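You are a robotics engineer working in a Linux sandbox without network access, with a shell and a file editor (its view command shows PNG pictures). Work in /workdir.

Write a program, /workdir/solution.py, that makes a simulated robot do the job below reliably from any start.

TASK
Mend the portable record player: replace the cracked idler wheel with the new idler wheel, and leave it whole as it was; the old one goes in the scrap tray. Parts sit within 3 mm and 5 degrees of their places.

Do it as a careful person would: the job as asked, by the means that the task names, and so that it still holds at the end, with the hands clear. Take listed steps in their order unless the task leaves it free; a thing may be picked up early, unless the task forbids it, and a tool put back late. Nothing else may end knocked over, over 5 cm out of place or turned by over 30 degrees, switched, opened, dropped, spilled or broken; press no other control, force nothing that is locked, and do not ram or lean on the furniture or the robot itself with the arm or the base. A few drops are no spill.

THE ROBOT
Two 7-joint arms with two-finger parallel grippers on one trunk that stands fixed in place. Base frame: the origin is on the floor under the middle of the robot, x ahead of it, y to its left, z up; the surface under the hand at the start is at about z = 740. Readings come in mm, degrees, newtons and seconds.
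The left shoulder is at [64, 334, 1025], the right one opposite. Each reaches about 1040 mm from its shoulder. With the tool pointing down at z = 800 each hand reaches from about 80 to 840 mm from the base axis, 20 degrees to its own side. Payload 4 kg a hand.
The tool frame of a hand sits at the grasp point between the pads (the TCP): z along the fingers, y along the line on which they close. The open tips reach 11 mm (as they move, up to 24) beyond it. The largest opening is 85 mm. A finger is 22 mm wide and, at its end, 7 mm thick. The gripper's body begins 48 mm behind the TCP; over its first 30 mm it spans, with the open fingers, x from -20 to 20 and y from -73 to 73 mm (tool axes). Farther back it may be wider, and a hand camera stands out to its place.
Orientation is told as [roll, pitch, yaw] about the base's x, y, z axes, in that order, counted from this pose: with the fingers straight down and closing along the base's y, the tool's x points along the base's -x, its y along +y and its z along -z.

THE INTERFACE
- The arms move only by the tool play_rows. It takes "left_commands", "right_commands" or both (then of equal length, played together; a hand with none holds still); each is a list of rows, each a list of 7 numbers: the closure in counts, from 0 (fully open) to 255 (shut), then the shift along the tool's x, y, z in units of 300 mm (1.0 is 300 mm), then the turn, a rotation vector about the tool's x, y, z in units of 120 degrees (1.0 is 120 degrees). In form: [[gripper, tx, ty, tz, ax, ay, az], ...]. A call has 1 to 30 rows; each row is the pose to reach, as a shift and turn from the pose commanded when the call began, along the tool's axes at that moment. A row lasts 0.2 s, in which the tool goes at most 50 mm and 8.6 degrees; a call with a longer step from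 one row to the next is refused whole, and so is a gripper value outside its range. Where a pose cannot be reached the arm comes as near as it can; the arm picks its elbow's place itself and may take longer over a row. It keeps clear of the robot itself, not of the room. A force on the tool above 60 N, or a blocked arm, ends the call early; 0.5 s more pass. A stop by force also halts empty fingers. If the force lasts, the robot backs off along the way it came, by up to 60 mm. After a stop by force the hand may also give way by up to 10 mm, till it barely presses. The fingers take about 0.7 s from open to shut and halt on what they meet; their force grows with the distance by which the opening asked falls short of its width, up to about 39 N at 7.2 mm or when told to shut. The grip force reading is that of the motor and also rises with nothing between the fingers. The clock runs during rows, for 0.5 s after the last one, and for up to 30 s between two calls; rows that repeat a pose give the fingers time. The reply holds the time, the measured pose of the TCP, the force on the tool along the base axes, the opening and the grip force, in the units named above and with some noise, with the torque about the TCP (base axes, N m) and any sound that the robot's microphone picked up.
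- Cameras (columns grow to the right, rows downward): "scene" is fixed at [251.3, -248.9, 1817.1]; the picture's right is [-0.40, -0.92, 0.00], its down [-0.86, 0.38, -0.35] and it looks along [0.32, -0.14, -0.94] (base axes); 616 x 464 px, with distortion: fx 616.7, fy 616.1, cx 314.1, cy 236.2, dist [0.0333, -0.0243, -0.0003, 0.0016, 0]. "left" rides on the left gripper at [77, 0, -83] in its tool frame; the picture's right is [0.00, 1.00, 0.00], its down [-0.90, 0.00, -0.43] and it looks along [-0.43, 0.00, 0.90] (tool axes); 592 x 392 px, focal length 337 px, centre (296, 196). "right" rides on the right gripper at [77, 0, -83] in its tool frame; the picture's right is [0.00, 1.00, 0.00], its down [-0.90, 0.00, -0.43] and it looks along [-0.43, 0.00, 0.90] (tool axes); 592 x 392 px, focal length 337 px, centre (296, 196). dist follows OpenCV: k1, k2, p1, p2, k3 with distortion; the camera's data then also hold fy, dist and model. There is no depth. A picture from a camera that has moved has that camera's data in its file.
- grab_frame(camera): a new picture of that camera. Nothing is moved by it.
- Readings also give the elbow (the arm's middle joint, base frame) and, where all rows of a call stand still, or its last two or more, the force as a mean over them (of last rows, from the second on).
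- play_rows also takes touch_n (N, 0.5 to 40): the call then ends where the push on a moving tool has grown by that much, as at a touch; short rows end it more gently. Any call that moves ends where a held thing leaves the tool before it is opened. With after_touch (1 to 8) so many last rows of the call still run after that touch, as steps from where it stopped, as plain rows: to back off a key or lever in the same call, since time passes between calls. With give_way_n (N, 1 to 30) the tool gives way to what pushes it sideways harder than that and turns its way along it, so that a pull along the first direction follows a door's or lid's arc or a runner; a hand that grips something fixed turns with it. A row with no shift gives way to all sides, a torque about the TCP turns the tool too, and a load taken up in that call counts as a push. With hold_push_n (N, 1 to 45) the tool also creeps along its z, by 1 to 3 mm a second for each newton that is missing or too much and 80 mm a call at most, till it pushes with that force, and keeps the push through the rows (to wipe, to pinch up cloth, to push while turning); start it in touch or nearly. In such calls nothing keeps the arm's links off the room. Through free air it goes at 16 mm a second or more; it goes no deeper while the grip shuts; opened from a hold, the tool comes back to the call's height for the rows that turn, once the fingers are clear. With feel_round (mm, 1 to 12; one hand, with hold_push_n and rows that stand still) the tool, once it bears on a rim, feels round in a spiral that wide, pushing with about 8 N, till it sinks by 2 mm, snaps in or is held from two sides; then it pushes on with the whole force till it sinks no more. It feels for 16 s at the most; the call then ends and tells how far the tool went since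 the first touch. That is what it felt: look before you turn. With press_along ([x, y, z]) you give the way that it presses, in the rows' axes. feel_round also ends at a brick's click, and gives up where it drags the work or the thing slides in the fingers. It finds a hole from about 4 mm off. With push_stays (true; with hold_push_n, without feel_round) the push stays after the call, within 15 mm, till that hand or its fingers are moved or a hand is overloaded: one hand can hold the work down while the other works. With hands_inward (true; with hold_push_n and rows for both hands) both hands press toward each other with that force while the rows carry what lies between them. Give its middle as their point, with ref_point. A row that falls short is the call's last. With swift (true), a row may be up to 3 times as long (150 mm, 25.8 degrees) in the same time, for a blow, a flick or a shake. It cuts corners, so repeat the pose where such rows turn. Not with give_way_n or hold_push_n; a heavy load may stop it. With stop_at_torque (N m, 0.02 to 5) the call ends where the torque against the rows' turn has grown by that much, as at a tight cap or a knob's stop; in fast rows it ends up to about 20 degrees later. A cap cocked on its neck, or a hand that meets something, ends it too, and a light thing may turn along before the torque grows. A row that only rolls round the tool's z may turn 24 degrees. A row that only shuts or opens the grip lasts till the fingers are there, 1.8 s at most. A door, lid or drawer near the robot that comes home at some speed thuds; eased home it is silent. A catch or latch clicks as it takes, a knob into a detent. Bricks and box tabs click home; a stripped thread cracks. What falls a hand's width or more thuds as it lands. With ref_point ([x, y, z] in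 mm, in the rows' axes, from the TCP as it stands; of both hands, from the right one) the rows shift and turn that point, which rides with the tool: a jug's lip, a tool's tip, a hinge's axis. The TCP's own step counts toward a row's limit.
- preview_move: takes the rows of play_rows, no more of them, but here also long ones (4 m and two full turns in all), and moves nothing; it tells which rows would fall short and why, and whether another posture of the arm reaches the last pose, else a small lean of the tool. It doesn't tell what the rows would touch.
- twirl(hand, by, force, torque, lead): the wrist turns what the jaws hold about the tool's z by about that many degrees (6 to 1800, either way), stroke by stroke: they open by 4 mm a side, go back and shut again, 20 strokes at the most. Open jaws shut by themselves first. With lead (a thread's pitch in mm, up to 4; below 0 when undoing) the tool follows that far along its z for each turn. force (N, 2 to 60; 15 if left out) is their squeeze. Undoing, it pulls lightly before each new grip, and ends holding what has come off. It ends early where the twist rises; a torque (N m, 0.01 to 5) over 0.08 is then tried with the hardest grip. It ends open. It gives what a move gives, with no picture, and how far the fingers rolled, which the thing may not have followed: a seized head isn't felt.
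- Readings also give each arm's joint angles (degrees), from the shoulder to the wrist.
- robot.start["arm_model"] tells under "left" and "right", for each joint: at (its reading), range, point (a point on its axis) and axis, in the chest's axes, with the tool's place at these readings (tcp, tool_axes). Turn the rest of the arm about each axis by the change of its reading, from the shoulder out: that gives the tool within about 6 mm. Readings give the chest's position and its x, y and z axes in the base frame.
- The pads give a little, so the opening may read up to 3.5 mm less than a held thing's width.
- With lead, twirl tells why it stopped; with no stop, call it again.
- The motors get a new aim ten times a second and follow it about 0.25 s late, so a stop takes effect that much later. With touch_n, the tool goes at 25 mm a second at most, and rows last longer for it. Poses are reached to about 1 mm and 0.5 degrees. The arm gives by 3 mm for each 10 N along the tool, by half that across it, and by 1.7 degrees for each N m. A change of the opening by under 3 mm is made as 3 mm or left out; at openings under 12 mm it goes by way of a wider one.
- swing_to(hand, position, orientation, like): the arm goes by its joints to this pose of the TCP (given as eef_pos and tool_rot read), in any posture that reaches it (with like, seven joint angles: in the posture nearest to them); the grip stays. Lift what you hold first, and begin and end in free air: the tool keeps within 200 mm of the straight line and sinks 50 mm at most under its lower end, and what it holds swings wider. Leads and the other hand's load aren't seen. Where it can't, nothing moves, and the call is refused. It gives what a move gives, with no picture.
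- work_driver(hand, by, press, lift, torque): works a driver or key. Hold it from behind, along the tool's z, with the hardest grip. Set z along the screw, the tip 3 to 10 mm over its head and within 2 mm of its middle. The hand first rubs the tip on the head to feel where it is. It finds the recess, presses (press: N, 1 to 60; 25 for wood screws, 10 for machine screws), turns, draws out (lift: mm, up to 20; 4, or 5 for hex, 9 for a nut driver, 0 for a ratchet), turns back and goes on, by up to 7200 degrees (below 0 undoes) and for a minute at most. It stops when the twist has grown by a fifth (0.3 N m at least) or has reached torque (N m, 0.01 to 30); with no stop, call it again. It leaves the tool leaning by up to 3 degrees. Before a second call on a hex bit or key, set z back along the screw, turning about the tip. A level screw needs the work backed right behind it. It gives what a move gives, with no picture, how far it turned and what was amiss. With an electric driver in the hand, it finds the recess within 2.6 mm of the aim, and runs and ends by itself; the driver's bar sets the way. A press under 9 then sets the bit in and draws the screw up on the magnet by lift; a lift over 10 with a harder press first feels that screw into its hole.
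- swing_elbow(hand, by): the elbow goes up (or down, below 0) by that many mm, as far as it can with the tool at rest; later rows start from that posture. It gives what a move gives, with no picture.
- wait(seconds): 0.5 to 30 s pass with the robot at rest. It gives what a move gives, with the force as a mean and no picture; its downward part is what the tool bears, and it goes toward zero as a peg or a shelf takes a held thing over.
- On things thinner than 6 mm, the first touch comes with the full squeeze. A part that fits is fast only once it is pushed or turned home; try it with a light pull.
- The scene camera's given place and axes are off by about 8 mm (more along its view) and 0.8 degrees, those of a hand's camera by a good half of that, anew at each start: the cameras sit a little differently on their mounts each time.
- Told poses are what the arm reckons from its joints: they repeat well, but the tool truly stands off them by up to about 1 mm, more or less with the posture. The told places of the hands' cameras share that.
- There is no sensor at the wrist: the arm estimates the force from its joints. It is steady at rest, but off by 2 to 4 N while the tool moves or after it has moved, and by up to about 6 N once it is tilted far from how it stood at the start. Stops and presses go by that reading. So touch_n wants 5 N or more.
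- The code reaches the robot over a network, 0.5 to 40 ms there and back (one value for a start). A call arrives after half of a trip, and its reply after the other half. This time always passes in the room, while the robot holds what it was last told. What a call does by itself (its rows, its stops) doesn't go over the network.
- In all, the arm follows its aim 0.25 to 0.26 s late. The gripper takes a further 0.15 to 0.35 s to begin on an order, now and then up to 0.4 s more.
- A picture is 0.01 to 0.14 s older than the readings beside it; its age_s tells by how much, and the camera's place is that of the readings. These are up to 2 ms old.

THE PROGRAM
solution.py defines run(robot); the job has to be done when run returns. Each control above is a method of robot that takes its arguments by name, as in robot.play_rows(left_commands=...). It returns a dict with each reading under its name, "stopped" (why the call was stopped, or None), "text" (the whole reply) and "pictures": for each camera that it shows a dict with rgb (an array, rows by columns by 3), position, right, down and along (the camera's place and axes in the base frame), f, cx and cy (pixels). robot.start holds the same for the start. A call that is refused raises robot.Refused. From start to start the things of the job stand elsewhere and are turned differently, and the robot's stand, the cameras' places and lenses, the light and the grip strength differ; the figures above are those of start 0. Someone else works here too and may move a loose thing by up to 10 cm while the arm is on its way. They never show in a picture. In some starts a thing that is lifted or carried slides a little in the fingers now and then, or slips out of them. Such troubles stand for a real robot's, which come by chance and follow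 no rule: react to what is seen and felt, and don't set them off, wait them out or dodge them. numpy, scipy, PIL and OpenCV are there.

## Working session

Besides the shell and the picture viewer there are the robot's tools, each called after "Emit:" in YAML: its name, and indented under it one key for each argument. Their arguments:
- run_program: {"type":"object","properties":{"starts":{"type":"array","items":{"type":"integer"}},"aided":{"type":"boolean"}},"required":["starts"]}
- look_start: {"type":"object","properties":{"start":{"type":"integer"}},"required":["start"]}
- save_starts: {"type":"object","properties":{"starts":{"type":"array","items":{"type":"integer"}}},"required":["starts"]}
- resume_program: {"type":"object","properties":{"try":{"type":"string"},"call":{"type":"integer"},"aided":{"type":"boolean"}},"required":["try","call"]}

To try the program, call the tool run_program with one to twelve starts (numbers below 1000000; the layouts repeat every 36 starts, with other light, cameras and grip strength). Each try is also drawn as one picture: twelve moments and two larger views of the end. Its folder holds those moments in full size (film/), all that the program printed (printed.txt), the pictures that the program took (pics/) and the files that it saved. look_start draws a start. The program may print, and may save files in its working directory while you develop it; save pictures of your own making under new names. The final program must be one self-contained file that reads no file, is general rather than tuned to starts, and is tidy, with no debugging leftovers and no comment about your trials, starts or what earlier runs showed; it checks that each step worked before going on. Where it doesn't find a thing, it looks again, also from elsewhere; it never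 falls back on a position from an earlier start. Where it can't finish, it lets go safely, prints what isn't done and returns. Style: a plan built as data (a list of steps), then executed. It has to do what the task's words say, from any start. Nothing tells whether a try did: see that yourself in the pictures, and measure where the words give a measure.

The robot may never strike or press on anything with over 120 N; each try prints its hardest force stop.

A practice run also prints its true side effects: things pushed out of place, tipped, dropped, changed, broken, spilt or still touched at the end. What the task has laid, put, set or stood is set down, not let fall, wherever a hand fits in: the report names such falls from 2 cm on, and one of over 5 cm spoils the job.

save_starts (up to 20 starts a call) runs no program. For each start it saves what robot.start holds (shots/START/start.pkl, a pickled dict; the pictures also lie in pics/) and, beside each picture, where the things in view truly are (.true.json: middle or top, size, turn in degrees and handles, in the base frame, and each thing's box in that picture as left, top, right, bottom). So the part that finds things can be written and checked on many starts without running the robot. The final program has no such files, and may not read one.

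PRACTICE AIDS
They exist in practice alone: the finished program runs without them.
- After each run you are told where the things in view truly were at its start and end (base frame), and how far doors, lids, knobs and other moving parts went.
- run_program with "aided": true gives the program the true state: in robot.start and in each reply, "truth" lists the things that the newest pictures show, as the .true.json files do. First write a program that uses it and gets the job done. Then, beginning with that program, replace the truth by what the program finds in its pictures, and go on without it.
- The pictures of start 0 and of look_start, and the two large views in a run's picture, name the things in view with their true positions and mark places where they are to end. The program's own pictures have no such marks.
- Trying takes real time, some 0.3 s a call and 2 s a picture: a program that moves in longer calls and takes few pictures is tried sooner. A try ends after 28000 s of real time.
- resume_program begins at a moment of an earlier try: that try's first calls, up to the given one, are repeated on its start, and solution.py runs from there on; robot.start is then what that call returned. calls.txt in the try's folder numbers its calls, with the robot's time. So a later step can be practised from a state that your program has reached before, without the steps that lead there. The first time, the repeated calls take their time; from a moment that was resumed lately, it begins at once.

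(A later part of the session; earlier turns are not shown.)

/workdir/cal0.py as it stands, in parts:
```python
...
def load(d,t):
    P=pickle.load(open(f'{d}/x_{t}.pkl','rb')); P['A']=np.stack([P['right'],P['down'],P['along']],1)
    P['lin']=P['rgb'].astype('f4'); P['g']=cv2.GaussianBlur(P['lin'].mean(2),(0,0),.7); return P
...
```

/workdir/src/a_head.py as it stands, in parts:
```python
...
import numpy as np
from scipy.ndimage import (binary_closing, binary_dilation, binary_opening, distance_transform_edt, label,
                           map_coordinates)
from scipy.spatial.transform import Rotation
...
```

```bash
cd /workdir && sed -i 's/^from scipy.ndimage import (binary_closing, binary_dilation, binary_opening, distance_transform_edt, label,$/from scipy.ndimage import (binary_closing, binary_dilation, binary_opening, distance_transform_edt, label,/; s/^                           map_coordinates)/                           map_coordinates, maximum_filter1d)/' src/a_head.py && head -14 src/a_head.py && python3 - <<'E'
import pickle,cv2,numpy as np
T=[]
for n in (12,22,23,25,43,46,49,52,53):
    P=pickle.load(open(f'/workdir/runs/013_start7/x_{n:03d}.pkl','rb')); im=np.array(P['rgb']); cv2.putText(im,str(n),(5,20),0,.7,(255,0,0),2); T.append(im)
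cv2.imwrite('/tmp/a.png',np.vstack([np.hstack(T[i:i+3]) for i in (0,3,6)])[:,:,::-1])
E
sed -n 195,260p runs/013_start7/log.txt | cut -c1-200
```

```text
"""Mend the portable record player: swap its cracked idler wheel for the new one.

The right hand does the work and finds everything with its own camera, by fitting
the outlines of the parts to the edges in its pictures.  Units: mm, degrees, newtons.
"""
from dataclasses import dataclass, field

import cv2
import numpy as np
from scipy.ndimage import (binary_closing, binary_dilation, binary_opening, distance_transform_edt, label,
                           map_coordinates, maximum_filter1d)
from scipy.spatial.transform import Rotation

UP = np.array([0.0, 0.0, 1.0])
      play 247.4 8  [ 502.3 -340.4  904.4] 95 w 46.8 F [1.0, -0.7, -0.8] J [  9  27  16 100  -9  55 -75]  
  > follow platter
      look 37 [ 502.3 -340.4  904.4] 
     platter [ 502.3 -340.6  817.4] 0.95  [502.0, -341.0, 835.0]
  > bring cap player
  > take cap
  > untwist
      play 251.1 15  [ 672.1 -195.6  841.1] 88 w 41.3 F [1.1, 0.4, -0.4] J [ 19  54  15  60 -13  67 -97]  
  > follow cap
      look 38 [ 672.1 -195.6  841.1] 
     cap [ 672.5 -195.8  739.4] 1.0  [672.0, -196.0, 748.0]
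      play 254.3 13 {'touch_n': 9} [ 672.  -196.1  790.9] 88 w 41.0 F [0.4, -1.2, 0.7] J [ 19  57  15  63 -14  62 -96]  
  > follow cap
      look 39 [ 672.  -196.1  790.9] 
  X follow the cap isn't where it was
     cap [ 672.5 -195.8  739.4] 1.0 lost [668.0, -102.0, 748.0]
  X take the cap isn't where it was
  X bring the cap isn't where it was
  > recover
      play 257.3 12  [ 671.8 -195.7  935.3] 88 w 41.3 F [-0.1, 0.7, -0.4] J [ 18  49  16  52 -12  80 -98]  
  > untwist
  > bring cap player
  > search cap
      play 258.9 5  [ 670.9 -195.4 1039.3] 88 w 85.0 F [0.5, 1.3, -1.0] J [  17   48   16   35  -12   98 -100]  
      play 261.6 11  [ 673.2 -177.2 1039.4] 38 w 85.0 F [-0.8, 0.4, -1.9] J [  20   50   24   31  -18  101 -150]  
      look 40 [ 673.2 -177.2 1039.4] 
      play 265.8 18  [ 639.2 -165.6 1039.2] 138 w 85.0 F [0.2, 0.0, 0.4] J [ 18  43   7  44  -5  93 -56]  
      look 41 [ 639.2 -165.6 1039.2] 
      play 269.9 18  [ 648.6 -234.1 1039.1] 238 w 85.0 F [0.2, 3.0, -0.8] J [  4  43 -12  45   8  92  44]  
      look 42 [ 648.6 -234.1 1039.1] 
  > pick_out cap [ 672.5 -195.8  739.4] 240
     cap [ 667.6 -102.3  739.4] 1.0  [668.0, -102.0, 748.0]
  > take cap
  > untwist
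      play 278.9 25  [ 667.4 -101.6  841.4] 96 w 41.3 F [1.2, 0.5, -0.5] J [ 26  57  15  53 -13  71 -98]  
  > follow cap
      look 43 [ 667.4 -101.6  841.4] 
     cap [ 667.5 -102.1  739.4] 1.0  [668.0, -102.0, 748.0]
      play 282.2 13 {'touch_n': 9} [ 667.6 -102.   791.4] 96 w 41.0 F [1.9, 0.7, -0.6] J [ 26  60  14  56 -14  66 -97]  
  > follow cap
      look 44 [ 667.6 -102.   791.4] 
     cap [ 667.6 -102.1  739.4] 1.0  [668.0, -102.0, 748.0]
      play 284.2 7 {'touch_n': 9} [ 667.9 -102.6  766.2] 96 w 41.3 F [0.5, 0.0, 1.0] J [ 26  62  15  57 -14  63 -97]  
      play 285.5 2  [ 667.9 -102.6  766.4] 96 w 21.1 F [0.6, 0.0, 1.1] J [ 26  62  15  57 -14  63 -97]  
      look 45 [ 667.9 -102.6  766.4] 
      play 287.7 8  [ 667.8 -102.2  801.3] 96 w 21.1 F [0.5, 1.4, -2.6] J [ 26  60  15  55 -14  66 -97]  
     hold [-0.6  0.  27. ] 1.0
  > put_on_player cap
      play 291.1 26  [ 502.1 -144.3  935.6] 95 w 0.0 F [1.7, 0.1, -0.1] J [ 34  29  17  90  -9  62 -99] stopped in row 15 (right hand): the held thing left the tool; the commanded pose is now the meas
  X put_on_player the arm was stopped: stopped in row 15 (right hand): the held thing left the tool; the commanded pose is now the measured one
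  X bring the arm was stopped: stopped in row 15 (right hand): the held thing left the tool; the commanded pose is now the measured one
  > recover
      play 292.0 2  [ 501.9 -144.   935.7] 95 w 0.0 F [2.0, 1.2, -0.4] J [ 34  29  17  90  -9  63 -99]  
      play 293.5 2  [ 501.9 -144.   935.7] 95 w 30.8 F [2.1, 1.3, -0.3] J [ 34  29  17  90  -9  63 -99]  
      play 294.7 3  [ 501.9 -144.   935.7] 95 w 30.8 F [2.0, 1.2, -0.4] J [ 34  29  17  90  -9  63 -99]  
  > untwist
  > bring cap player
  > search cap
      play 296.2 5  [ 501.2 -144.8 1039.3] 95 w 85.0 F [1.3, 0.4, -1.3] J [  34   24   18   78   -7   80 -101]  
      play 298.9 11  [ 532.4 -110.  1038.8] 48 w 85.0 F [-0.3, 0.2, -0.8] J [  40   31   28   68  -14   84 -146]  
      look 46 [ 532.4 -110.  1038.8] 
      play 303.1 18  [ 463.2 -119.8 1040.1] 148 w 85.0 F [-0.4, 1.4, -0.3] J [ 32  21   6  82  -2  78 -57]  
      look 47 [ 463.2 -119.8 1040.1] 
      play 307.3 18  [ 485.3 -185.3 1039.5] 248 w 85.0 F [0.1, 0.4, -0.3] J [ 10  20 -12  83   4  77  46]  
      look 48 [ 485.3 -185.3 1039.5] 
  > pick_out cap [ 501.7 -143.5  908.7] 240
```

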